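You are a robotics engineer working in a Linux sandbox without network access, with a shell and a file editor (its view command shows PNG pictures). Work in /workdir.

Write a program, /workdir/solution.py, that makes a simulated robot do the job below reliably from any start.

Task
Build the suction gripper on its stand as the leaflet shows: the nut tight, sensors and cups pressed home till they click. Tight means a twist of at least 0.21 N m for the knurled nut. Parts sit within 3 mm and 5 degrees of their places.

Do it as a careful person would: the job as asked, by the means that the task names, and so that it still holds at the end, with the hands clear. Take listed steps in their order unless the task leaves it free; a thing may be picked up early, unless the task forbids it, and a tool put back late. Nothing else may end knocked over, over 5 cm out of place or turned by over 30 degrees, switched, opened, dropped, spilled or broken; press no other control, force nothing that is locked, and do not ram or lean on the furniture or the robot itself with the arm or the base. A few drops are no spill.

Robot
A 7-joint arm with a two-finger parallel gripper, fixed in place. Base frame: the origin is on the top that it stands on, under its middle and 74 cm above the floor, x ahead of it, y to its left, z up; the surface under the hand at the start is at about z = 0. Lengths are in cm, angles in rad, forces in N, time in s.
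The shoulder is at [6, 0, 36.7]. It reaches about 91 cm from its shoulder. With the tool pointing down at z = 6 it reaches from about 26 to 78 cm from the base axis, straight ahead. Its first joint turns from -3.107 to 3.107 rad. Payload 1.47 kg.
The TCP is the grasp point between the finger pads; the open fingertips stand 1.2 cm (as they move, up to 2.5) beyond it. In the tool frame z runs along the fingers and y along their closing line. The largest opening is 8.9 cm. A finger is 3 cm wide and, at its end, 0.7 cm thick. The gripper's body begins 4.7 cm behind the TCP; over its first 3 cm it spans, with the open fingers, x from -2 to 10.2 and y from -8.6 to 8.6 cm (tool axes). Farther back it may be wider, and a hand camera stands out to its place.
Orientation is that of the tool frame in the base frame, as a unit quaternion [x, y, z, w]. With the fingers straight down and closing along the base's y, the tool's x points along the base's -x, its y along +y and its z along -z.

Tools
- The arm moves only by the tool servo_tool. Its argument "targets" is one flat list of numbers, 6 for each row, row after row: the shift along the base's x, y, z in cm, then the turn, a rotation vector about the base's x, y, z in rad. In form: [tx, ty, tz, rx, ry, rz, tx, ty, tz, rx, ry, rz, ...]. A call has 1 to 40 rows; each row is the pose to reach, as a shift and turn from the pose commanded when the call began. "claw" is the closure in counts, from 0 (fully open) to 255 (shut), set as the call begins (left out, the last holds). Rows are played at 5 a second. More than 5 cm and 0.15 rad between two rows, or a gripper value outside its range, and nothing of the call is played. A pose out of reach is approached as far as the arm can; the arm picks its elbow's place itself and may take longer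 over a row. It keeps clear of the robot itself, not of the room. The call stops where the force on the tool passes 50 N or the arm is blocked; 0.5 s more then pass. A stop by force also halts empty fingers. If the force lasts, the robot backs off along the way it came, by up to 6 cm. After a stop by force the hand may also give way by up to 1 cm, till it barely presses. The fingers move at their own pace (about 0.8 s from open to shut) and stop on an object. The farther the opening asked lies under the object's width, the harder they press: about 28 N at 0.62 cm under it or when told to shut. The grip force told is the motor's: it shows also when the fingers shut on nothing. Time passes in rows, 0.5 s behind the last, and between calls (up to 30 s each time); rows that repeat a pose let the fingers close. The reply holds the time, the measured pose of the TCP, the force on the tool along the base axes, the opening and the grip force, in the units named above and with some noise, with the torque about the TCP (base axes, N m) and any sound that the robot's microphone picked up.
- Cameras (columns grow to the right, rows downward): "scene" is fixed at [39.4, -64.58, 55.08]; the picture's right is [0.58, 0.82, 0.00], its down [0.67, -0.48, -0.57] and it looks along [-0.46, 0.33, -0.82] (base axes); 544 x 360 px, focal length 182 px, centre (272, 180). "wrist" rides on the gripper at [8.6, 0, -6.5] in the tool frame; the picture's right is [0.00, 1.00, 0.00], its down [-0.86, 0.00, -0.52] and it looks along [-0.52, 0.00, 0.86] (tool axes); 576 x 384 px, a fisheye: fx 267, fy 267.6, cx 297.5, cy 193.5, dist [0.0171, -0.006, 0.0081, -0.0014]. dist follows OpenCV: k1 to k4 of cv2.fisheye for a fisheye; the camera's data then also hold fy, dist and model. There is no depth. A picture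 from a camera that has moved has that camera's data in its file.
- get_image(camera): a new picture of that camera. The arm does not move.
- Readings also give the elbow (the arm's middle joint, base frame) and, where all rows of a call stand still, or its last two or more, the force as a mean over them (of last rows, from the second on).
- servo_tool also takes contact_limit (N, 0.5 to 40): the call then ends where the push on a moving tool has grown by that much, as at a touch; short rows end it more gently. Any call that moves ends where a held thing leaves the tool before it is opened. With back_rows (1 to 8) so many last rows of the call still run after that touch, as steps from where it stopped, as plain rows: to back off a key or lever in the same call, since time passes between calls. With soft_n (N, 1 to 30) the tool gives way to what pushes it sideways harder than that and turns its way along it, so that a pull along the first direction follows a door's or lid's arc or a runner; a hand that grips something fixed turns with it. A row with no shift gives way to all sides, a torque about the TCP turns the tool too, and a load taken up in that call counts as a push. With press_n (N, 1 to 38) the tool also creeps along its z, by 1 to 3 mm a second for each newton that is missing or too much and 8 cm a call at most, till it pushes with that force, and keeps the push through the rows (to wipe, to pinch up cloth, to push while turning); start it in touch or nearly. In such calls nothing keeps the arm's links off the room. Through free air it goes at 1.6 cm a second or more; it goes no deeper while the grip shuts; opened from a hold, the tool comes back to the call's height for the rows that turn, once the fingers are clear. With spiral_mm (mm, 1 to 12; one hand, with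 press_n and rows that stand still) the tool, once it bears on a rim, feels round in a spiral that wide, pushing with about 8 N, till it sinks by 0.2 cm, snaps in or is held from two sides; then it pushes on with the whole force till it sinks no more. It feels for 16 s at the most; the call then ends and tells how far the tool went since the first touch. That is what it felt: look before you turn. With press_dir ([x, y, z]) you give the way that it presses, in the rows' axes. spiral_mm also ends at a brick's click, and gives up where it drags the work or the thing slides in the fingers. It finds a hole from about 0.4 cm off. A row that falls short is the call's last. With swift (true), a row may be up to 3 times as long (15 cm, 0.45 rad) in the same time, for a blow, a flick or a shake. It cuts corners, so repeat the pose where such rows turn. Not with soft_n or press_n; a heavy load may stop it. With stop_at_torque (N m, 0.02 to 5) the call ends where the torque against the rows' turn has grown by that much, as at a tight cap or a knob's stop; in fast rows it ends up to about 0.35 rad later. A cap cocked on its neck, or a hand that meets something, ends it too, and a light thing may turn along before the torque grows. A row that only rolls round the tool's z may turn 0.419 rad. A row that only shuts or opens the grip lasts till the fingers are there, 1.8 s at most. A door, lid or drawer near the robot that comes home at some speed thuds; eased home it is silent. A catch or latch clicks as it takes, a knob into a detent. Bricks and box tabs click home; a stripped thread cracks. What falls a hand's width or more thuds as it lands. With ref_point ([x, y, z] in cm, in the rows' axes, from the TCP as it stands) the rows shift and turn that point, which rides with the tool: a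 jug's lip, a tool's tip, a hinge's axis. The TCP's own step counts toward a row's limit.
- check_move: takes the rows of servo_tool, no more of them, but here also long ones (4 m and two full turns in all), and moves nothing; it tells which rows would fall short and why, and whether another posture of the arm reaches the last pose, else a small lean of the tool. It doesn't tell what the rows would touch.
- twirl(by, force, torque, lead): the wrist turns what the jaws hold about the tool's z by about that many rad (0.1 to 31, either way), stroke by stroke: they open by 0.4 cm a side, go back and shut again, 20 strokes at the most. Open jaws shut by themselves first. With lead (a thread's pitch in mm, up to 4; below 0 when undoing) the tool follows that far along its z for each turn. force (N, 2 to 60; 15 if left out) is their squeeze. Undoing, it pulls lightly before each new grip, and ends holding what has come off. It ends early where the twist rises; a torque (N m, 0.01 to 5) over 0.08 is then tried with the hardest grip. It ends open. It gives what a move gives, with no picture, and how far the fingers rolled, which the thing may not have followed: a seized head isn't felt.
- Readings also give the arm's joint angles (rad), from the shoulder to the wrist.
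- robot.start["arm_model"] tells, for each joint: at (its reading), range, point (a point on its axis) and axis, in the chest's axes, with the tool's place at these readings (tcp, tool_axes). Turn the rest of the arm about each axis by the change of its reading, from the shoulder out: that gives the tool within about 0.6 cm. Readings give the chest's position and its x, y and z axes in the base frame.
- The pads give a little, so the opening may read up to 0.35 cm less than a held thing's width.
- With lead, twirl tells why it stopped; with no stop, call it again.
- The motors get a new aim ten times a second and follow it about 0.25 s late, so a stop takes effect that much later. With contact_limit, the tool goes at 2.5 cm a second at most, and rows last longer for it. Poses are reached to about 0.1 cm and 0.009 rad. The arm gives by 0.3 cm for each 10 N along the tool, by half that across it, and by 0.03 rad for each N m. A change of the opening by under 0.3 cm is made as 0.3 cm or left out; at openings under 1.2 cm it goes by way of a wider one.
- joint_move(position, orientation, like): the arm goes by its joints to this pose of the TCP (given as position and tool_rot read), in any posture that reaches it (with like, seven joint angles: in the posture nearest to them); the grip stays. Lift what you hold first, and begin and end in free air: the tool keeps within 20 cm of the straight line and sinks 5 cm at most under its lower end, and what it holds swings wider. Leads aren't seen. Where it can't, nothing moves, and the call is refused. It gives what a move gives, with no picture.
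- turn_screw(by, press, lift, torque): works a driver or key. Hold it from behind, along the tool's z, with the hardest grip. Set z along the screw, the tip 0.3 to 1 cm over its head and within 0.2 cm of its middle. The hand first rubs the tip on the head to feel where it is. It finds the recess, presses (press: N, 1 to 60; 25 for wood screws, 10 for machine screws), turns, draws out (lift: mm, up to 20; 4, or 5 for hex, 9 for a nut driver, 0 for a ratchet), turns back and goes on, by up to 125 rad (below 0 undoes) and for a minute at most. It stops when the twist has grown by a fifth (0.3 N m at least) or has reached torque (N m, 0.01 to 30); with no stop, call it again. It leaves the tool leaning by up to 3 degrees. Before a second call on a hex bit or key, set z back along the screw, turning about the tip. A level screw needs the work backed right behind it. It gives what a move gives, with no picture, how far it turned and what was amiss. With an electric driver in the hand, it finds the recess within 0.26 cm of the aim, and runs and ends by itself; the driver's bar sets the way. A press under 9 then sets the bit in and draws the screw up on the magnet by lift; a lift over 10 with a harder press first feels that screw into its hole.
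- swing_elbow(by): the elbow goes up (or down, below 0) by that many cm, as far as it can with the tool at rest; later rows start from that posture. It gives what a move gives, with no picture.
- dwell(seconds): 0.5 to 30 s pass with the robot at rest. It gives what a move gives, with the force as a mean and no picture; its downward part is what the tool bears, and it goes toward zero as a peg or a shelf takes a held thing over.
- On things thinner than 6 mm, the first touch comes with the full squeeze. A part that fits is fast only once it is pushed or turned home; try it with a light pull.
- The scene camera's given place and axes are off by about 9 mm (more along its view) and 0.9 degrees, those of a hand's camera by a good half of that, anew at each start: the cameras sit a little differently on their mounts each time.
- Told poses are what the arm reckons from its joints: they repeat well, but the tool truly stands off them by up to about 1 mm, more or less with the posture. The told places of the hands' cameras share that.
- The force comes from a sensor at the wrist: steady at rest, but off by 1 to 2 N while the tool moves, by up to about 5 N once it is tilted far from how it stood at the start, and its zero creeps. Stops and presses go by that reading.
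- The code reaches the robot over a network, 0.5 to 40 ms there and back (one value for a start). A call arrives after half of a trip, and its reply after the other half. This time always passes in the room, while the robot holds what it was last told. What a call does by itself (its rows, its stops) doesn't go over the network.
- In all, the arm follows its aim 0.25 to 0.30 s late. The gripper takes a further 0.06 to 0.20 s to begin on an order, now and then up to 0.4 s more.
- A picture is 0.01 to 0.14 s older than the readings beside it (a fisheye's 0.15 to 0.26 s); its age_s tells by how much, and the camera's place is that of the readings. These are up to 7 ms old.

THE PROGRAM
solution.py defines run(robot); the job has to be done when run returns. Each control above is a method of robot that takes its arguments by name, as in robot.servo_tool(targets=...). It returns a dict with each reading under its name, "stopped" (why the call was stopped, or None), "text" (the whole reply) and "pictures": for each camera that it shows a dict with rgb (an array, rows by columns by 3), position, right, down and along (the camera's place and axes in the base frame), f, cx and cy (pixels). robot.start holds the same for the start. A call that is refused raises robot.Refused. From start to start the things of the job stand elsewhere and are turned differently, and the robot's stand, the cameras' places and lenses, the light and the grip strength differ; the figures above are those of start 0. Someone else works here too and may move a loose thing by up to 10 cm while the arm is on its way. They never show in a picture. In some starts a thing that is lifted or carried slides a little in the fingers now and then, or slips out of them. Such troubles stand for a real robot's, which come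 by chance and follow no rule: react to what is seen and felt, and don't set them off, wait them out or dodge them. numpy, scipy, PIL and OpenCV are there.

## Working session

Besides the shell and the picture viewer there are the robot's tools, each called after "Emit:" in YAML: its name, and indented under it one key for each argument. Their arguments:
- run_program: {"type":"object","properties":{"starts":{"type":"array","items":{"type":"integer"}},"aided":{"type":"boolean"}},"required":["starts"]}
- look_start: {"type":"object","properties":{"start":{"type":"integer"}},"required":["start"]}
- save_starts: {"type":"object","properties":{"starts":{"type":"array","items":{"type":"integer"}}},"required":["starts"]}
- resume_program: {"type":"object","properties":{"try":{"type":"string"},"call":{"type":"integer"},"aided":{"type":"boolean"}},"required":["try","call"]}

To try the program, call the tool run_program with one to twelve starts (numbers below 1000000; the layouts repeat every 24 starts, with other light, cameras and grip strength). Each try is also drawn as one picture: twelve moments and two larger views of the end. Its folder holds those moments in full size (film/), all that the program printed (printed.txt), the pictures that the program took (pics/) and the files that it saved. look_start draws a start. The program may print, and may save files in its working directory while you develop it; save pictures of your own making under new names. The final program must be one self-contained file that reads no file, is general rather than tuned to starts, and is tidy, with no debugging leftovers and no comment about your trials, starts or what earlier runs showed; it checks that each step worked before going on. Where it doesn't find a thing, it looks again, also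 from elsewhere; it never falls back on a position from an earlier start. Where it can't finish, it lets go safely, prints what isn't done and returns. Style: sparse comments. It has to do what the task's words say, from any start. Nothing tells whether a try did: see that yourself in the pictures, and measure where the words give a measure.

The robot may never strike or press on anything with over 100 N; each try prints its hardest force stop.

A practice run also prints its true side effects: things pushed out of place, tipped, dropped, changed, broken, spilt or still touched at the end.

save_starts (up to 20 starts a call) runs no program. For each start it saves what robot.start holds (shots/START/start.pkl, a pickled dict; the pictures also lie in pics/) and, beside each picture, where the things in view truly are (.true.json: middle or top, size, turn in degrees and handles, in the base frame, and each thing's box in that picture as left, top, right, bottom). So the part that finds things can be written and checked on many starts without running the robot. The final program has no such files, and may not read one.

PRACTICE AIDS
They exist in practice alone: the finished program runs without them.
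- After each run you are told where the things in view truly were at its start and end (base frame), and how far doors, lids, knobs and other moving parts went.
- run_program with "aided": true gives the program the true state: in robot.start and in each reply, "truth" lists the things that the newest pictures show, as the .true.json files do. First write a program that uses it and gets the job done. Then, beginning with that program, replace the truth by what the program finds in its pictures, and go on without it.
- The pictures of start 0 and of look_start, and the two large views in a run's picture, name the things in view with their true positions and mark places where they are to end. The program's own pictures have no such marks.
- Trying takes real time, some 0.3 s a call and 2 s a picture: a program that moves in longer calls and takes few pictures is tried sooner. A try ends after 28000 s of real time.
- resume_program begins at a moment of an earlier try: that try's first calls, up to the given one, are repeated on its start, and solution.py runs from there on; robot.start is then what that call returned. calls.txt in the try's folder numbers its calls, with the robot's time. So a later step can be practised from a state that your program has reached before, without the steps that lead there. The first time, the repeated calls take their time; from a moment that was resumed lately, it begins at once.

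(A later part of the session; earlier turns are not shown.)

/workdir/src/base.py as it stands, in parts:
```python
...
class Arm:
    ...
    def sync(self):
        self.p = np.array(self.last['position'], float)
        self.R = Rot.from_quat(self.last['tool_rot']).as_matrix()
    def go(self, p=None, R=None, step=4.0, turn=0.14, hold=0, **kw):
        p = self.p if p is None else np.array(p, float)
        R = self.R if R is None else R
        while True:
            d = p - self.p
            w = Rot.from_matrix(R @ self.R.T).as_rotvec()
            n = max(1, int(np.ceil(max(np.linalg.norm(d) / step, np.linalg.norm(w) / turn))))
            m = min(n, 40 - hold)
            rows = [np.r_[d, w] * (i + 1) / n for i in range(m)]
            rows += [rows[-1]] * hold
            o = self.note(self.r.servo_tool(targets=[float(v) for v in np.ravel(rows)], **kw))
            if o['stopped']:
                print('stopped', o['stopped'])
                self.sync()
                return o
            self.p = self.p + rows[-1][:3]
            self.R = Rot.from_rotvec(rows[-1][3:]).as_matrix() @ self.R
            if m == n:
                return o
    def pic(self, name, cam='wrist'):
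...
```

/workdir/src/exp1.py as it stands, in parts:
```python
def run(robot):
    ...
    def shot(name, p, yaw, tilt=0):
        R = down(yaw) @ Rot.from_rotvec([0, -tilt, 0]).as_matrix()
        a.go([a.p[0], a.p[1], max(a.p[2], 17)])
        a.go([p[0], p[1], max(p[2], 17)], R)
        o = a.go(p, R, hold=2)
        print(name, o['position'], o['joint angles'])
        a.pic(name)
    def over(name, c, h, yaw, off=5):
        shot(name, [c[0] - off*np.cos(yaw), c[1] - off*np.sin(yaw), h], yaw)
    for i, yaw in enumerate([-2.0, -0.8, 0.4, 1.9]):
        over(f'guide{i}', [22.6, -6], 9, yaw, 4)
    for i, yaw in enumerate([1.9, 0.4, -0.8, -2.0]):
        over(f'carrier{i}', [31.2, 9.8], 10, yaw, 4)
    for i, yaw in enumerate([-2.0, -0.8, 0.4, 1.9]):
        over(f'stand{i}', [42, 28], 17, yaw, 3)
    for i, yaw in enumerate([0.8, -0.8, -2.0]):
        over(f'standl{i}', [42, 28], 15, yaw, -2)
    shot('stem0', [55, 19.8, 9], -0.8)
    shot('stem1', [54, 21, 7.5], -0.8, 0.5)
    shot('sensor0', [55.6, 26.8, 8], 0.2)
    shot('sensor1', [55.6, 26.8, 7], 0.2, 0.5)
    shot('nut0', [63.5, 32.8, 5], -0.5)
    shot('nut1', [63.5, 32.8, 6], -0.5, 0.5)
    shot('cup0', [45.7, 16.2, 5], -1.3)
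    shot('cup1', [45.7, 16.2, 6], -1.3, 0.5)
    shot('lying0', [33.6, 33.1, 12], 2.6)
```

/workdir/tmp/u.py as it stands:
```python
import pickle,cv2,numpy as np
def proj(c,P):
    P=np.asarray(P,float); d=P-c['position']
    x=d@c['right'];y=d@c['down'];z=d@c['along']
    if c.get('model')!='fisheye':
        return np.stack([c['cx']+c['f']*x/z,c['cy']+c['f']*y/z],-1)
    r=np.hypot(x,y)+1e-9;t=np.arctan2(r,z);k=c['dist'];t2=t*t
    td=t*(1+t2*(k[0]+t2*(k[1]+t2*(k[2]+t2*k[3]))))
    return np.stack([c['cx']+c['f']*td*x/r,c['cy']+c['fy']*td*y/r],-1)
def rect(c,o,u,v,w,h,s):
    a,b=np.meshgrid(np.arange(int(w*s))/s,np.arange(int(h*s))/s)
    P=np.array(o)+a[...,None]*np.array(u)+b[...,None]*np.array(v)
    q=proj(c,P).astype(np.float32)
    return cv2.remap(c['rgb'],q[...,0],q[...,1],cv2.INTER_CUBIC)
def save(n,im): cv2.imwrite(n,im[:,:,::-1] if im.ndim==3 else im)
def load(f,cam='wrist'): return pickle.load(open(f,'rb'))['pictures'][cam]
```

Emit:
run_program:
  starts: [7]
  aided: true

```text
start 7: the program ran to its end; ended at 118 s after 97 calls; force stops 0; side effects: none; picture: runs/006_start7/film.png
truly, at the start (base frame, cm): carrier frame middle [31.2, 9.8, 1.2], turned 57.0 degrees; guide frame middle [22.6, -6.0, 0.5], turned 44.0 degrees; cup stem middle [55.0, 19.8, 3.2], turned 66.0 degrees; cup stem middle [41.4, 36.1, 3.2], turned -37.0 degrees; cup stem middle [59.0, 59.9, 3.2], turned -33.0 degrees; cup stem middle [70.9, 24.0, 3.2], turned 116.0 degrees; suction cup middle [45.7, 16.2, 1.1], turned -155.0 degrees; suction cup middle [39.7, 17.2, 1.1], turned -159.0 degrees; suction cup middle [35.6, 33.1, 1.1], turned -145.0 degrees; suction cup middle [72.3, 45.6, 1.1], turned 95.0 degrees; board sensor middle [29.8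, 21.9, 2.0], turned -46.0 degrees; board sensor middle [55.6, 26.8, 2.0], turned 93.0 degrees; knurled nut middle [63.5, 32.8, 0.8], turned 99.0 degrees; parts holder middle [56.9, 43.5, 0.8], turned 45.0 degrees
truly, at the end (base frame, cm): carrier frame middle [31.2, 9.8, 1.2], turned 57.0 degrees; guide frame middle [22.6, -6.0, 0.5], turned 44.0 degrees; cup stem middle [55.0, 19.8, 3.2], turned 66.0 degrees; cup stem middle [41.4, 36.1, 3.2], turned -37.0 degrees; cup stem middle [59.0, 59.9, 3.2], turned -33.0 degrees; cup stem middle [70.9, 24.0, 3.2], turned 116.0 degrees; suction cup middle [45.7, 16.2, 1.1], turned -155.0 degrees; suction cup middle [39.7, 17.2, 1.1], turned -159.0 degrees; suction cup middle [35.6, 33.1, 1.1], turned -145.0 degrees; suction cup middle [72.3, 45.6, 1.1], turned 95.0 degrees; board sensor middle [29.8, 21.9, 2.0], turned -46.0 degrees; board sensor middle [55.6, 26.8, 2.0], turned 93.0 degrees; knurled nut middle [63.5, 32.8, 0.8], turned 99.0 degrees; leaflet middle [20.9, 43.4, 13.3], turned 40.0 degrees; parts holder middle [56.9, 43.5, 0.8], turned 45.0 degrees
t', 'centre': [63.5, 32.8, 0.8], 'size': [2.8, 2.7, 1.5], 'yaw': 99.0, 'tilt': 0, 'foot_top_z': [0.0, 1.5]}, {'name': 'parts holder', 'centre': [56.9, 43.5, 0.8], 'size': [20.0, 15.0, 1.6], 'yaw': 45.0, 'tilt': 0, 'foot_top_z': [0.0, 1.6]}]
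t: 3.3
position: [40.02, 15.01, 29.94]
tool_rot: [0.98, 0.199, 0.0, 0.0]
ft_force: [0.1, 0.2, 0.3]
torque: [-0.02, 0.02, 0.01]
width: 8.87
grasp_force: 0.0
joint angles: [0.431, -0.297, -0.016, 2.428, -0.005, 1.011, 0.017]
elbow: [2.8, -1.6, 66.31]
chest position: [0.0, -0.0, 36.69]
chest axes: [[1.0, 0.0, 0.0], [0.0, 1.0, 0.0], [0.0, 0.0, 1.0]]
guide0 [24.27, -2.37, 9.07] [0.789, -0.752, -1.524, 3.105, -1.485, 0.757, 2.735]
guide1 [21.6, -2.94, 16.76] [0.642, -2.018, -1.337, 3.157, -1.318, 2.021, 1.868]
guide2 [20.69, -7.36, 16.74] [0.344, -1.838, -1.279, 3.159, -1.279, 1.841, 0.358]
guide3 [25.66, -9.6, 16.74] [0.62, -1.665, -1.328, 2.983, -1.354, 1.698, -1.035]
carrier0 [34.2, 6.2, 17.75] [1.47, -1.159, -1.325, 2.761, -1.201, 1.278, -0.41]
carrier1 [29.3, 8.4, 17.76] [1.218, -0.82, -1.031, 2.927, -0.89, 0.958, 0.993]
carrier2 [30.22, 12.8, 17.81] [1.114, -0.489, -0.728, 2.887, -0.496, 0.707, 2.037]
carrier3 [34.64, 13.56, 17.76] [0.894, -0.257, -0.49, 2.773, -0.188, 0.604, 2.974]
stand0 [44.99, 30.91, 24.74] [0.993, 0.19, -0.34, 2.061, 0.096, 0.899, 2.998]
stand1 [41.69, 30.31, 24.78] [0.918, 0.099, -0.222, 2.164, 0.042, 0.888, 1.874]
stand2 [41.03, 27.04, 24.72] [0.836, 0.021, -0.178, 2.258, 0.002, 0.873, 0.661]
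stand3 [44.7, 25.37, 24.76] [0.728, 0.077, -0.147, 2.194, 0.003, 0.871, -0.922]
standl0 [45.19, 29.62, 22.73] [0.798, 0.202, -0.152, 2.094, 0.026, 0.857, 0.23]
standl1 [45.16, 26.77, 22.74] [0.84, 0.155, -0.25, 2.161, 0.063, 0.841, 1.751]
standl2 [42.91, 26.33, 22.75] [0.878, 0.082, -0.264, 2.257, 0.042, 0.801, 2.983]
stem0 [56.79, 20.0, 16.7] [0.632, 0.48, -0.283, 1.902, 0.19, 0.796, 1.445]
stem1 [55.76, 21.2, 15.22] [0.401, 0.668, -0.204, 1.641, 0.595, 1.21, 1.098]
sensor0 [57.34, 27.05, 15.72] [0.592, 0.581, -0.122, 1.751, 0.086, 0.822, 0.634]
sensor1 [57.31, 26.97, 14.72] [0.468, 1.087, -0.066, 0.873, 0.161, 1.686, 0.599]
nut0 [65.28, 33.03, 12.75] [0.653, 0.995, -0.244, 1.134, 0.241, 1.051, 1.297]
nut1 [65.05, 32.97, 13.73] [0.503, 1.145, -0.134, 0.801, 0.318, 1.361, 1.246]
cup0 [47.35, 16.33, 12.71] [0.941, 0.353, -0.475, 2.293, -0.164, 0.6, 2.323]
cup1 [47.34, 16.28, 13.65] [0.81, 0.311, -0.506, 2.309, 0.661, 0.663, 1.475]
lying0 [38.67, 28.08, 21.93] [1.855, 1.669, -1.906, 2.159, 1.534, 2.093, 3.06]
```

```bash
cd /workdir; cat >> tmp/u.py <<'E'
def mont(ims,n,name='tmp/a.png',s=1,gain=1):
    ims=[cv2.resize(np.clip(i*float(gain),0,255).astype(np.uint8),None,fx=s,fy=s,interpolation=cv2.INTER_CUBIC) for i in ims]
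    while len(ims)%n: ims.append(ims[0]*0)
    save(name,np.vstack([np.hstack(ims[i:i+n]) for i in range(0,len(ims),n)]))
E
python3 -c "
import sys; sys.path.insert(0,'tmp')
from u import *
mont([load(f'runs/006_start7/{n}.pkl')['rgb'] for n in 'guide0 guide2 carrier1 standl0 standl1 standl2 stem1 nut1 cup1'.split()],3)
"; grep -n "short" runs/006_start7/*.txt | head
```

```text
(no output)
```

View /workdir/tmp/a.png

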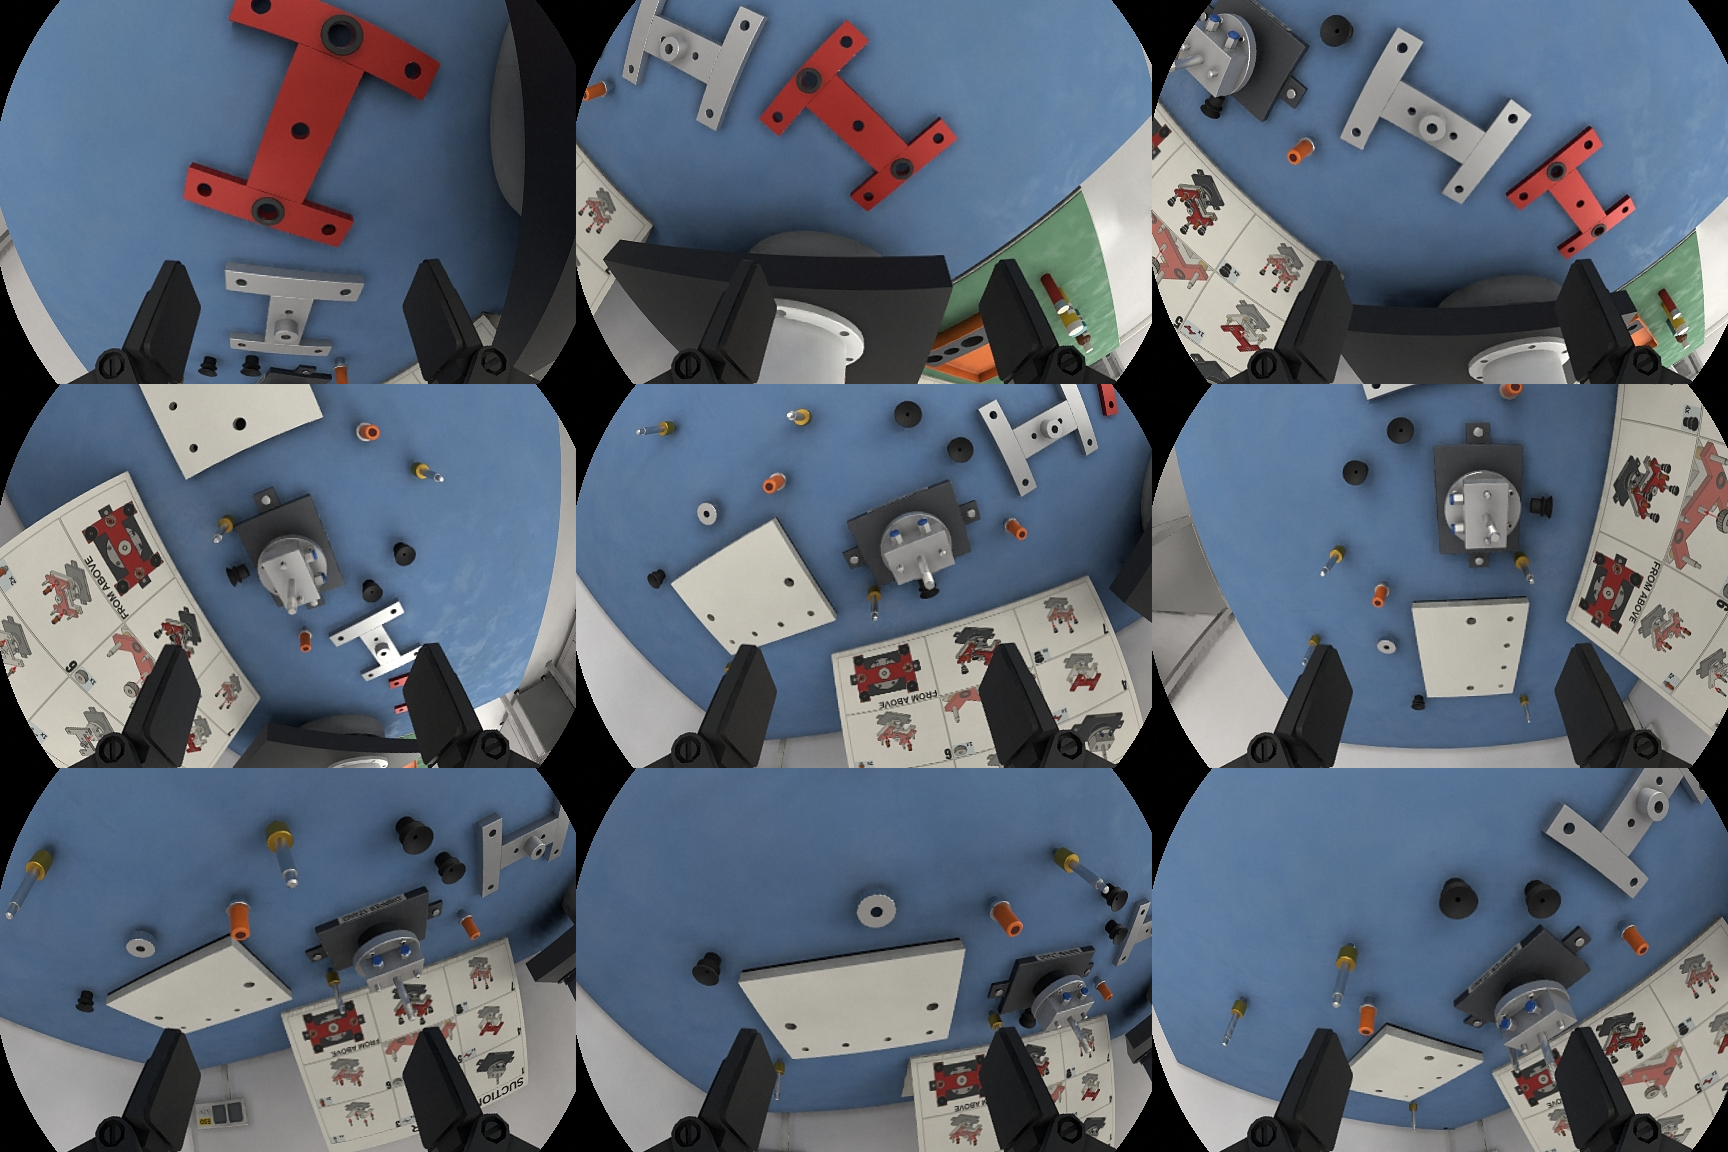

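```bash
cd /workdir; python3 - <<'E'
s=open('src/base.py').read()
s=s.replace("""        while True:
            d = p - self.p""","""        while True:
            self.sync()
            d = p - self.p""").replace("""            self.p = self.p + rows[-1][:3]
            self.R = Rot.from_rotvec(rows[-1][3:]).as_matrix() @ self.R
            if m == n:
""","""            self.sync()
            if m == n:
                if np.linalg.norm(self.p - p) > 0.3: print('SHORT', p, o['text'])
""")
open('src/base.py','w').write(s)
s=open('src/exp1.py').read()
s=s.replace("""    for i, yaw in enumerate([-2.0, -0.8, 0.4, 1.9]):
        over(f'guide{i}', [22.6, -6], 9, yaw, 4)
""","""    shot('guide0', [27, -7, 9], -0.3)
    print(robot.check_move(targets=[-4,0,0,0,0,0, -4,0,-7,0,0,0, -6,0,-7,0,0,0]))
    print(robot.check_move(targets=[60,0,-6,0,0,0]))
""").replace("[1.9, 0.4, -0.8, -2.0]):\n        over(f'carrier{i}', [31.2, 9.8], 10, yaw, 4)","[1.9, 0.4, -0.8, -2.0]):\n        over(f'carrier{i}', [31.2, 9.8], 7, yaw, 3)")
s=s.replace("    shot('lying0', [33.6, 33.1, 12], 2.6)\n","    shot('stands0', [45.5, 24.5, 16], -0.8, 0.6)\n    shot('lying0', [33.6, 31.1, 12], -2.2)\n")
s=s.replace("over(f'stand{i}', [42, 28], 17, yaw, 3)","over(f'stand{i}', [41, 27.5], 16, yaw, 3)").replace("[42, 28], 15, yaw, -2","[41, 27.5], 15, yaw, -2")
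open('src/exp1.py','w').write(s)
E
cat src/base.py src/exp1.py > solution.py
```

```text
(no output)
```

Emit:
run_program:
  starts: [7]

```text
start 7: the program crashed; ended at 0 s after 0 calls; force stops 0; side effects: none; picture: runs/007_start7/film.png
truly, at the start (base frame, cm): carrier frame middle [31.2, 9.8, 1.2], turned 57.0 degrees; guide frame middle [22.6, -6.0, 0.5], turned 44.0 degrees; cup stem middle [55.0, 19.8, 3.2], turned 66.0 degrees; cup stem middle [41.4, 36.1, 3.2], turned -37.0 degrees; cup stem middle [59.0, 59.9, 3.2], turned -33.0 degrees; cup stem middle [70.9, 24.0, 3.2], turned 116.0 degrees; suction cup middle [45.7, 16.2, 1.1], turned -155.0 degrees; suction cup middle [39.7, 17.2, 1.1], turned -159.0 degrees; suction cup middle [35.6, 33.1, 1.1], turned -145.0 degrees; suction cup middle [72.3, 45.6, 1.1], turned 95.0 degrees; board sensor middle [29.8, 21.9, 2.0], turned -46.0 degrees; board sensor middle [55.6, 26.8, 2.0], turned 93.0 degrees; knurled nut middle [63.5, 32.8, 0.8], turned 99.0 degrees; parts holder middle [56.9, 43.5, 0.8], turned 45.0 degrees
truly, at the end (base frame, cm): carrier frame middle [31.2, 9.8, 1.2], turned 57.0 degrees; guide frame middle [22.6, -6.0, 0.5], turned 44.0 degrees; cup stem middle [55.0, 19.8, 3.2], turned 66.0 degrees; cup stem middle [41.4, 36.1, 3.2], turned -37.0 degrees; cup stem middle [59.0, 59.9, 3.2], turned -33.0 degrees; cup stem middle [70.9, 24.0, 3.2], turned 116.0 degrees; suction cup middle [45.7, 16.2, 1.1], turned -155.0 degrees; suction cup middle [39.7, 17.2, 1.1], turned -159.0 degrees; suction cup middle [35.6, 33.1, 1.1], turned -145.0 degrees; suction cup middle [72.3, 45.6, 1.1], turned 95.0 degrees; board sensor middle [29.8, 21.9, 2.0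], turned -46.0 degrees; board sensor middle [55.6, 26.8, 2.0], turned 93.0 degrees; knurled nut middle [63.5, 32.8, 0.8], turned 99.0 degrees; parts holder middle [56.9, 43.5, 0.8], turned 45.0 degrees
Traceback (most recent call last):
  File "solution.py", line 48, in run
    print(robot.start['truth'])
          ~~~~~~~~~~~^^^^^^^^^
KeyError: 'truth'
```

Emit:
run_program:
  starts: [7]
  aided: true

```text
start 7: the program ran to its end; ended at 104 s after 91 calls; force stops 0; side effects: none; picture: runs/008_start7/film.png
truly, at the start (base frame, cm): carrier frame middle [31.2, 9.8, 1.2], turned 57.0 degrees; guide frame middle [22.6, -6.0, 0.5], turned 44.0 degrees; cup stem middle [55.0, 19.8, 3.2], turned 66.0 degrees; cup stem middle [41.4, 36.1, 3.2], turned -37.0 degrees; cup stem middle [59.0, 59.9, 3.2], turned -33.0 degrees; cup stem middle [70.9, 24.0, 3.2], turned 116.0 degrees; suction cup middle [45.7, 16.2, 1.1], turned -155.0 degrees; suction cup middle [39.7, 17.2, 1.1], turned -159.0 degrees; suction cup middle [35.6, 33.1, 1.1], turned -145.0 degrees; suction cup middle [72.3, 45.6, 1.1], turned 95.0 degrees; board sensor middle [29.8, 21.9, 2.0], turned -46.0 degrees; board sensor middle [55.6, 26.8, 2.0], turned 93.0 degrees; knurled nut middle [63.5, 32.8, 0.8], turned 99.0 degrees; parts holder middle [56.9, 43.5, 0.8], turned 45.0 degrees
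truly, at the end (base frame, cm): carrier frame middle [31.2, 9.8, 1.2], turned 57.0 degrees; cup stem middle [55.0, 19.8, 3.2], turned 66.0 degrees; cup stem middle [41.4, 36.1, 3.2], turned -37.0 degrees; cup stem middle [59.0, 59.9, 3.2], turned -33.0 degrees; cup stem middle [70.9, 24.0, 3.2], turned 116.0 degrees; suction cup middle [45.7, 16.2, 1.1], turned -155.0 degrees; suction cup middle [39.7, 17.2, 1.1], turned -159.0 degrees; suction cup middle [35.6, 33.1, 1.1], turned -145.0 degrees; suction cup middle [72.3, 45.6, 1.1], turned 95.0 degrees; board sensor middle [29.8, 21.9, 2.0], turned -46.0 degrees; board sensor middle [55.6, 26.8, 2.0], turned 93.0 degrees; knurled nut middle [63.5, 32.8, 0.8], turned 99.0 degrees; leaflet middle [20.9, 43.4, 13.3], turned 40.0 degrees; parts holder middle [56.9, 43.5, 0.8], turned 45.0 degrees
t_top_z': [0.0, 1.5]}, {'name': 'pen torch', 'centre': [0.7, -33.2, 3.2], 'size': [1.9, 1.9, 6.4], 'yaw': 45.0, 'tilt': 0, 'foot_top_z': [0.0, 6.4]}, {'name': 'swab tube', 'centre': [-3.9, -37.8, 4.1], 'size': [2.7, 2.7, 8.2], 'yaw': 45.0, 'tilt': 0, 'foot_top_z': [0.0, 8.2]}], 'pictures': {}}
carrier0 [32.17, 6.97, 7.03] [0.752, 0.141, -0.354, 2.913, 0.497, 0.108, -1.99]
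carrier1 [28.36, 8.68, 6.99] [0.56, 0.072, -0.11, 3.026, 0.262, 0.044, -0.218]
carrier2 [29.02, 11.87, 6.96] [0.415, 0.105, 0.047, 2.967, -0.033, 0.073, 1.297]
carrier3 [32.5, 12.48, 7.03] [0.143, 0.169, 0.215, 2.857, -0.312, 0.115, 2.663]
stand0 [42.18, 30.27, 16.06] [0.225, 0.302, 0.473, 2.229, -0.223, 0.653, 2.855]
stand1 [38.88, 29.69, 16.0] [0.086, 0.246, 0.642, 2.334, -0.255, 0.627, 1.724]
stand2 [38.25, 26.32, 16.04] [-0.176, 0.188, 0.845, 2.435, -0.246, 0.595, 0.469]
stand3 [41.95, 24.65, 15.95] [-0.422, 0.344, 1.012, 2.347, -0.485, 0.661, -0.942]
standl0 [42.39, 28.93, 14.97] [-0.099, 0.386, 0.766, 2.248, -0.438, 0.651, 0.18]
standl1 [42.36, 26.11, 15.0] [0.101, 0.269, 0.511, 2.318, -0.227, 0.602, 1.587]
standl2 [40.13, 25.68, 14.98] [0.253, 0.195, 0.382, 2.4, -0.133, 0.565, 2.738]
stem0 [54.96, 19.71, 8.97] [0.009, 0.616, 0.379, 1.995, -0.389, 0.595, 1.456]
stem1 [53.94, 20.98, 7.44] [-0.236, 0.86, 0.571, 1.754, -0.002, 0.899, 1.019]
sensor0 [55.57, 26.79, 8.02] [-0.01, 0.785, 0.555, 1.812, -0.6, 0.716, 0.679]
sensor1 [55.63, 26.8, 6.93] [0.136, 1.187, 0.571, 1.063, -0.379, 1.494, 0.442]
nut0 [63.49, 32.78, 5.02] [0.269, 1.087, 0.375, 1.251, -0.435, 0.88, 1.241]
SHORT [63.5 32.8  6. ] t: 85.9
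position: [63.27, 32.73, 13.33]
tool_rot: [0.944, -0.24, -0.217, -0.058]
ft_force: [-0.1, 0.0, -0.1]
torque: [0.0, 0.0, 0.0]
width: 8.87
grasp_force: 0.1
joint angles: [0.29, 1.389, 0.483, 0.428, -0.108, 1.63, 0.956]
elbow: [33.69, 10.8, 37.4]
out of reach, approached as far as the arm can: row 2 (row 2: the arm is stretched; short by 3.7 cm and 0.017 rad)
joints allow a turn about the tool's z of: [2.094, -4.014]
chest position: [0.0, -0.0, 36.69]
chest axes: [[1.0, 0.0, 0.0], [0.0, 1.0, 0.0], [0.0, 0.0, 1.0]]
nut1 [63.27, 32.73, 13.33] [0.29, 1.389, 0.483, 0.428, -0.108, 1.63, 0.956]
cup0 [45.69, 16.19, 4.97] [0.257, 0.482, 0.106, 2.372, -0.19, 0.297, 1.829]
cup1 [45.65, 16.18, 5.93] [-0.094, 0.524, 0.321, 2.306, 0.754, 0.504, 0.792]
stands0 [45.54, 24.45, 16.02] [-0.002, 0.45, 0.356, 2.039, 0.466, 0.995, 0.82]
lying0 [33.59, 31.1, 12.04] [0.81, 0.232, 0.033, 2.452, -0.012, 0.456, 3.054]
```

```bash
cd /workdir; grep -v "^\[{" runs/008_start7/printed.txt | cut -c1-900 | head -8; python3 -c "
import sys; sys.path.insert(0,'tmp')
from u import *
mont([load(f'runs/008_start7/{n}.pkl')['rgb'] for n in 'carrier1 stand0 stand2 standl1 stands0 lying0 stem1 sensor1 cup1'.split()],3)
"
```

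```text
t: 3.3
position: [40.02, 15.01, 29.94]
tool_rot: [0.98, 0.199, 0.0, 0.0]
ft_force: [0.1, 0.2, 0.3]
torque: [-0.02, 0.02, 0.01]
width: 8.87
grasp_force: 0.0
joint angles: [0.431, -0.297, -0.016, 2.428, -0.005, 1.011, 0.017]
```

View /workdir/tmp/a.png

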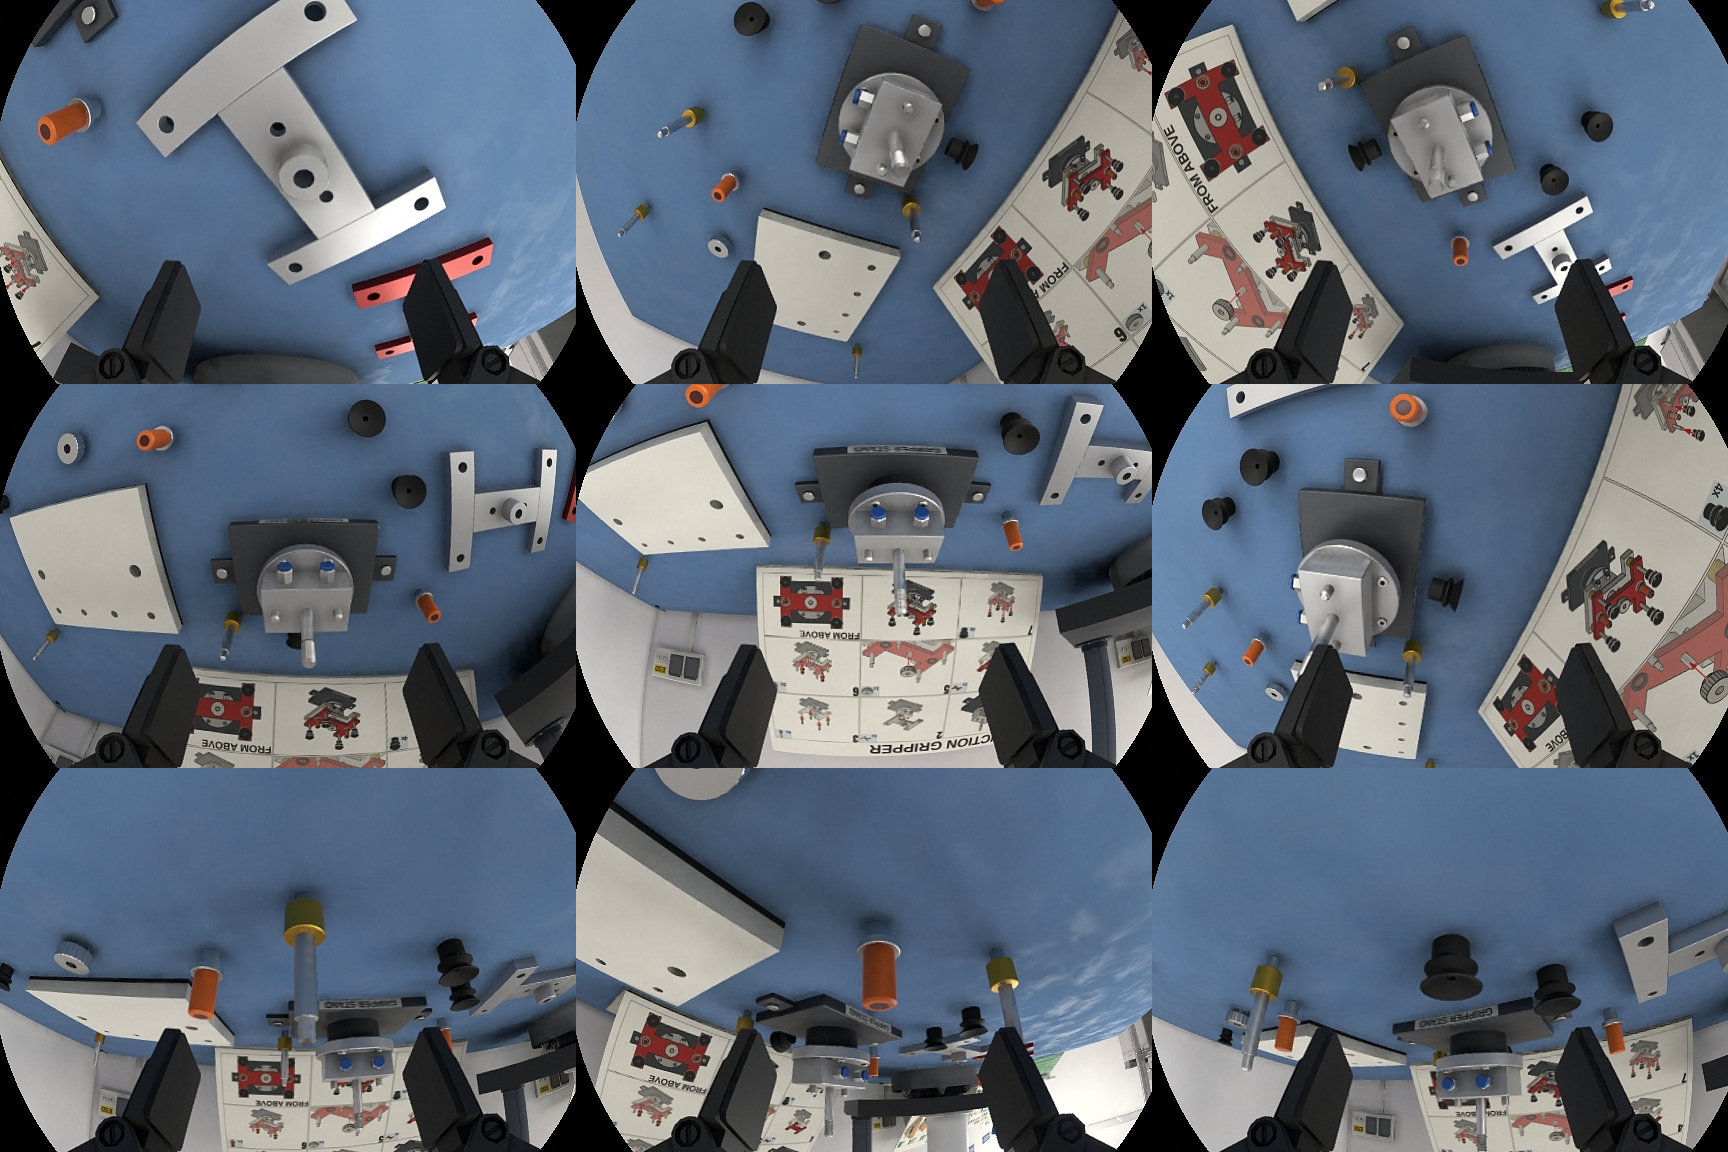

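```bash
cd /workdir; cat >> tmp/u.py <<'E'
from scipy.spatial.transform import Rotation as Rot
from scipy.optimize import least_squares
def rays(c,uv):
    uv=np.asarray(uv,float)
    x=(uv[...,0]-c['cx'])/c['f'];y=(uv[...,1]-c['cy'])/c['fy'];td=np.hypot(x,y)+1e-12;t=td.copy();k=c['dist']
    for _ in range(6):
        t2=t*t; t=td/(1+t2*(k[0]+t2*(k[1]+t2*(k[2]+t2*k[3]))))
    s=np.sin(t)/td
    return (x*s)[...,None]*c['right']+(y*s)[...,None]*c['down']+np.cos(t)[...,None]*c['along']
def fix(c,x):
    c=dict(c);A=np.stack([c['right'],c['down'],c['along']],1)
    u,_,vt=np.linalg.svd(A);A=u@vt
    c['position']=c['position']+A@x[:3];A=A@Rot.from_rotvec(x[3:6]).as_matrix()
    c['right'],c['down'],c['along']=A.T
    return c
def tri2(p1,d1,p2,d2):
    w=p1-p2;b=(d1*d2).sum(-1);d=(d1*w).sum(-1);e=(d2*w).sum(-1);den=1-b*b+1e-9
    s=(b*e-d)/den;t=(e-b*d)/den
    A=p1+s[...,None]*d1;B=p2+t[...,None]*d2
    return (A+B)/2,np.linalg.norm(A-B,axis=-1),s,t
E
cat > tmp/ba.py <<'E'
import sys,glob; sys.path.insert(0,'tmp')
from u import *
D=sys.argv[1]
fs=sorted(glob.glob(D+'/*.pkl'));cs=[load(f) for f in fs]
sift=cv2.SIFT_create(contrastThreshold=0.02,enable_precise_upscale=True)
K=[]
for c in cs:
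    g=cv2.cvtColor(c['rgb'],cv2.COLOR_RGB2GRAY)
    k,d=sift.detectAndCompute(g,None);K.append((np.array([p.pt for p in k]),d))
M=[]
for i in range(len(cs)):
  for j in range(i):
    m=[a for a,b in cv2.BFMatcher().knnMatch(K[i][1],K[j][1],k=2) if a.distance<.75*b.distance]
    if not m: continue
    a=K[i][0][[x.queryIdx for x in m]];b=K[j][0][[x.trainIdx for x in m]]
    P,e,s,t=tri2(cs[i]['position'],rays(cs[i],a),cs[j]['position'],rays(cs[j],b))
    ok=(e<1.5)&(s>7)&(t>7)&(s<50)&(t<50)&(P[:,2]>-2)&(np.linalg.norm(a-b,axis=1)>6)
    if ok.sum()>2: M.append((i,j,a[ok],b[ok]))
print(len(M),sum(len(m[2]) for m in M))
def res(x):
    C=[fix(c,x) for c in cs];r=[]
    for i,j,a,b in M:
        d1=rays(C[i],a);d2=rays(C[j],b);n=np.cross(d1,d2);n/=np.linalg.norm(n,axis=1)[:,None]
        P,e,s,t=tri2(C[i]['position'],d1,C[j]['position'],d2)
        r.append(n@(C[i]['position']-C[j]['position'])/np.hypot(s,t)*267)
    return np.concatenate(r)
x=np.zeros(6)
for sc in (3,1,.4):
    r=least_squares(res,x,loss='cauchy',f_scale=sc,x_scale=[1,1,1,.05,.05,.05]);x=r.x;print(x.round(4),np.median(abs(r.fun)),np.median(abs(res(x*0))))
np.save(D+'/cal.npy',x)
print(cs[0]['position'],cs[0]['right'],cs[0]['cx'],cs[0]['cy'],cs[0]['f'],cs[0]['fy'],cs[0]['dist'])
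E
python3 tmp/ba.py runs/008_start7; python3 tmp/ba.py runs/006_start7
```

```text
157 3769
[-1.7580e-01 -2.3140e-01  1.0114e+00  4.6000e-03  5.0000e-04  2.4000e-03] 0.2169715293744497 0.8436218829093289
[-1.713e-01 -2.285e-01  1.032e+00  4.900e-03  3.000e-04  2.500e-03] 0.2135021181451373 0.8436218829093289
[-1.6910e-01 -2.2550e-01  1.0332e+00  4.9000e-03  3.0000e-04  2.4000e-03] 0.21015805784733016 0.8436218829093289
[29.42 15.24 13.5 ] [ 9.468e-01  3.215e-01 -9.000e-04] 297.5 193.5 267.0 267.6 [ 0.0171 -0.006   0.0081 -0.0014]
218 7794
[-1.5190e-01 -2.1980e-01  1.0291e+00  4.7000e-03 -3.0000e-04  2.8000e-03] 0.205444175337794 0.7468999106056969
[-1.4740e-01 -2.0630e-01  1.0199e+00  4.9000e-03 -5.0000e-04  2.9000e-03] 0.20354659307518036 0.7468999106056969
[-1.4650e-01 -1.9810e-01  1.0132e+00  5.0000e-03 -5.0000e-04  3.0000e-03] 0.20317229046480595 0.7468999106056969
[34.83 14.96 24.16] [ 0.9973 -0.0719  0.0067] 297.5 193.5 267.0 267.6 [ 0.0171 -0.006   0.0081 -0.0014]
```

```bash
cd /workdir; cat >> tmp/u.py <<'E'
def grid(c,o,u,v,a0,a1,b0,b1,s=60,step=1):
    """rectified view of plane o+a*u+b*v, b upward, with a cm grid"""
    o=np.array(o,float);u=np.array(u,float);v=np.array(v,float)
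    im=rect(c,o+a0*u+b1*v,u,-v,a1-a0,b1-b0,s).copy()
    ov=im.copy()
    for a in np.arange(np.ceil(a0),a1,step):
        x=int(round((a-a0)*s));cv2.line(ov,(x,0),(x,im.shape[0]),(0,255,0),1);cv2.putText(im,f'{a:g}',(x+2,12),0,.45,(255,255,0),1);cv2.putText(ov,f'{a:g}',(x+2,12),0,.45,(255,255,0),1)
    for b in np.arange(np.ceil(b0),b1,step):
        y=int(round((b1-b)*s));cv2.line(ov,(0,y),(im.shape[1],y),(0,255,0),1);cv2.putText(im,f'{b:g}',(2,y-2),0,.45,(255,255,0),1);cv2.putText(ov,f'{b:g}',(2,y-2),0,.45,(255,255,0),1)
    return (im*.7+ov*.3).astype(np.uint8)
def ax(deg):
    a=np.radians(deg);return np.array([np.cos(a),np.sin(a),0]),np.array([-np.sin(a),np.cos(a),0])
E
cat > tmp/t.py <<'E'
import sys; sys.path.insert(0,'tmp')
from u import *
D='runs/008_start7';x=np.load(D+'/cal.npy');L=lambda n,D=D:fix(load(f'{D}/{n}.pkl'),x)
ims=[grid(L('carrier1'),[31.2,9.8,1],*ax(57),-7.5,7.5,-6,6),grid(L('carrier3'),[31.2,9.8,1],*ax(57),-7.5,7.5,-6,6),
grid(L('guide0','runs/006_start7'),[22.6,-6,1],*ax(44),-7.5,7.5,-6,6),grid(L('guide2','runs/006_start7'),[22.6,-6,1],*ax(44),-7.5,7.5,-6,6)]
mont(ims,2)
E
python3 tmp/t.py
```

```text
(no output)
```

View /workdir/tmp/a.png

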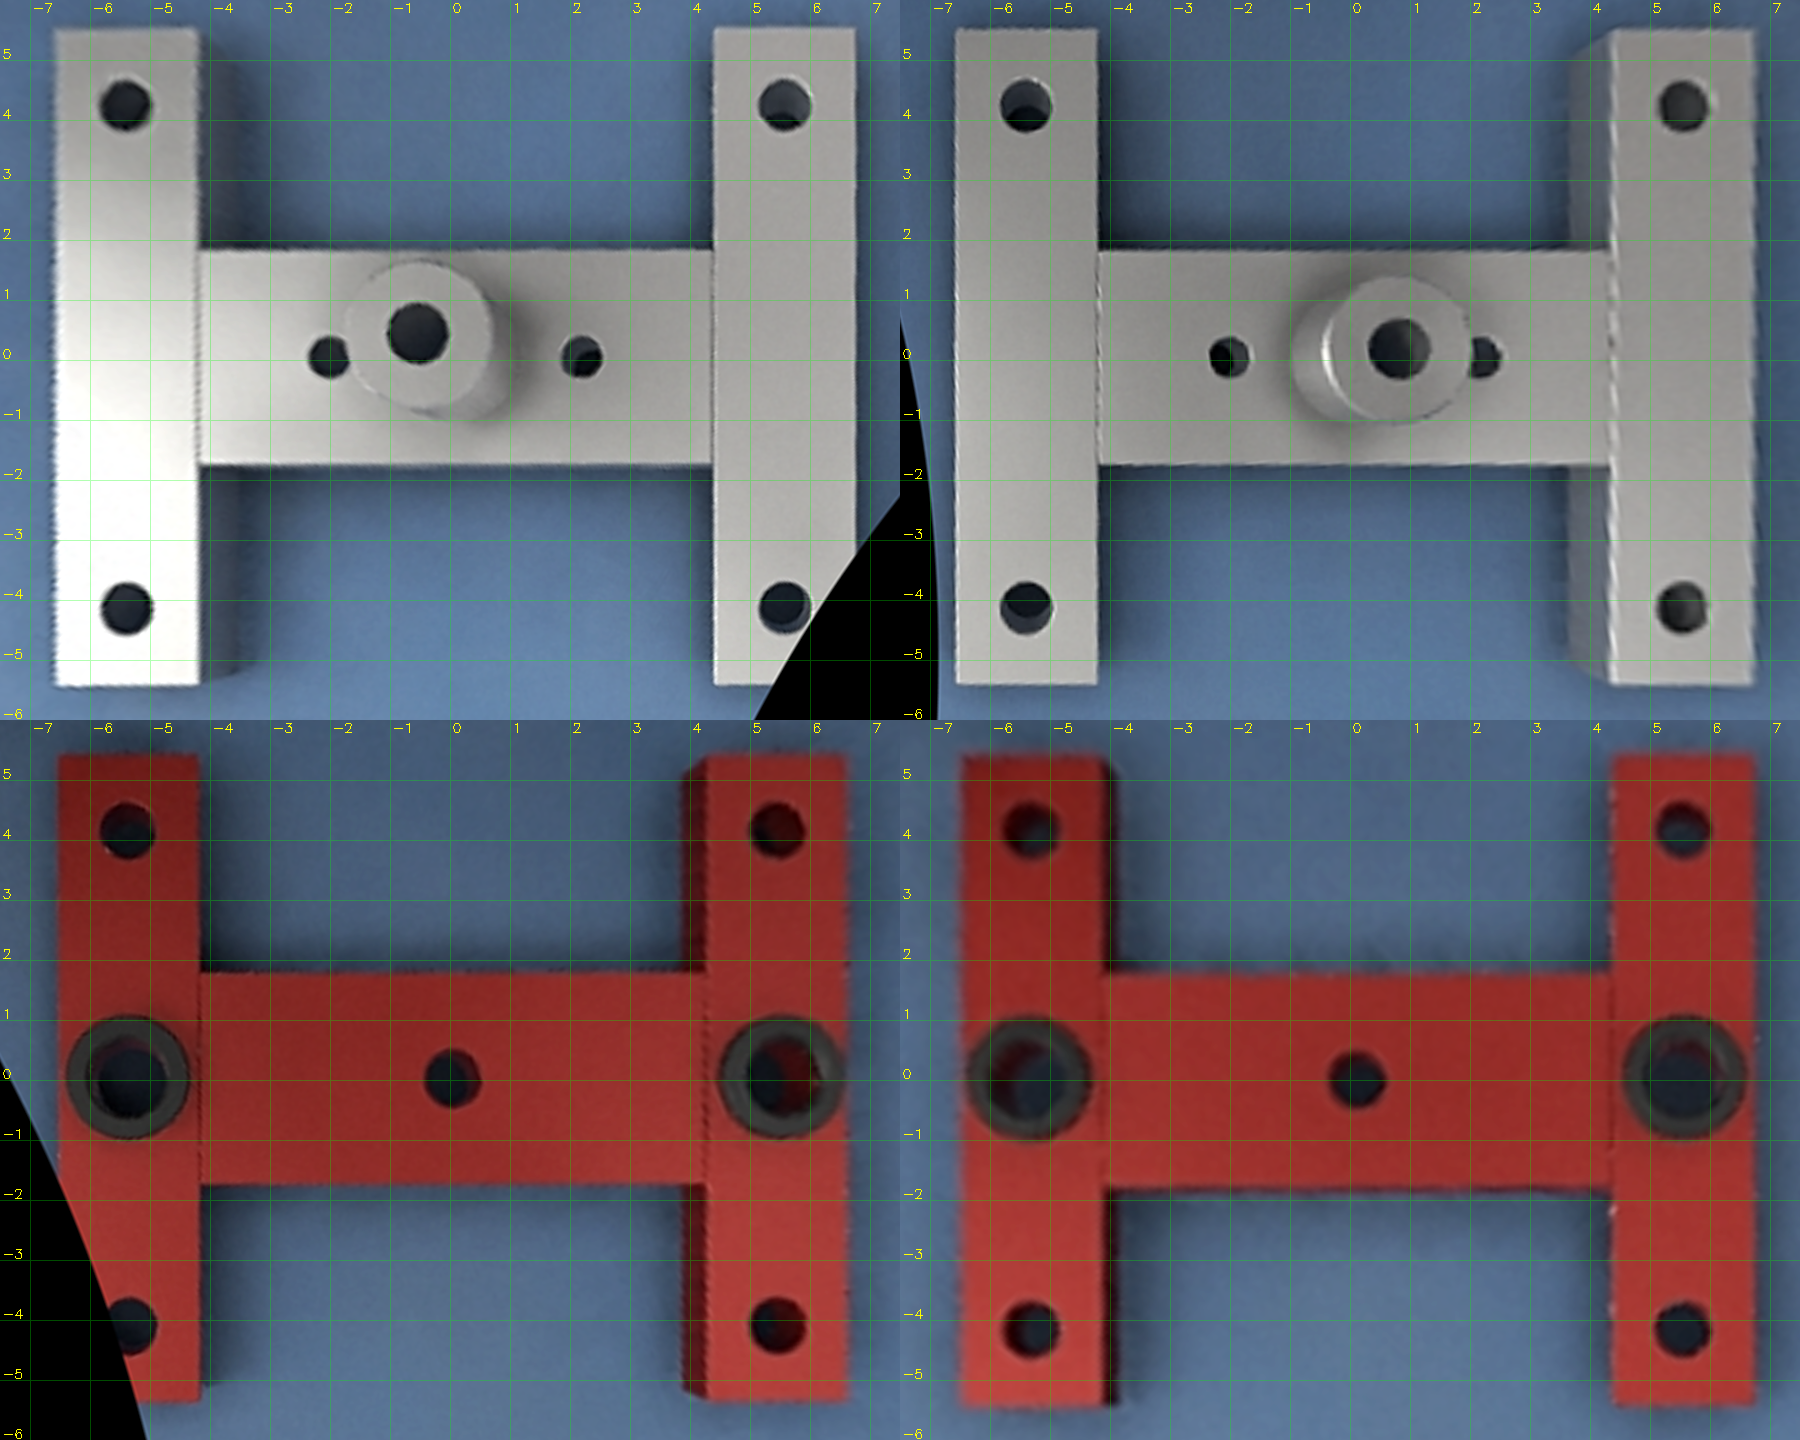

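```bash
cd /workdir; cat > tmp/t.py <<'E'
import sys; sys.path.insert(0,'tmp')
from u import *
D='runs/008_start7';x=np.load(D+'/cal.npy');L=lambda n,D=D:fix(load(f'{D}/{n}.pkl'),x)
# screws
a,b=L('stand0'),L('stand2')
c=L('standl1')
def T(*obs):
    A=np.zeros((3,3));B=np.zeros(3)
    for c,uv in obs:
        d=rays(c,uv);M=np.eye(3)-np.outer(d,d);A+=M;B+=M@c['position']
    return np.linalg.solve(A,B)
s1=T((a,(924-576,31)),(b,(1472-1152,196)),(c,(386,571-384)));s2=T((a,(860-576,189)),(b,(1403-1152,43)),(c,(222,574-384)))
print(s1,s2,(s1+s2)/2,np.linalg.norm(s1-s2),np.degrees(np.arctan2(*(s2-s1)[1::-1])))
o=(s1+s2)/2;o[2]=0;yaw=np.degrees(np.arctan2(*(s2-s1)[1::-1]));u,v=ax(yaw);z=np.array([0,0,1.])
ims=[grid(a,o+z,u,v,-9,9,-6,6,50),grid(L('stand1'),o+z*7,u,v,-9,9,-6,6,50),grid(L('stands0'),o,u,z,-9,9,1,13,50),grid(L('lying0'),o,v,z,-9,9,1,13,50)]
mont(ims,2)
E
python3 tmp/t.py
```

```text
[34.88686408 22.99144165  0.81739341] [44.95270125 33.15629998  0.799855  ] [39.91978267 28.07387081  0.80862421] 14.305444084511338 45.28043767882621
```

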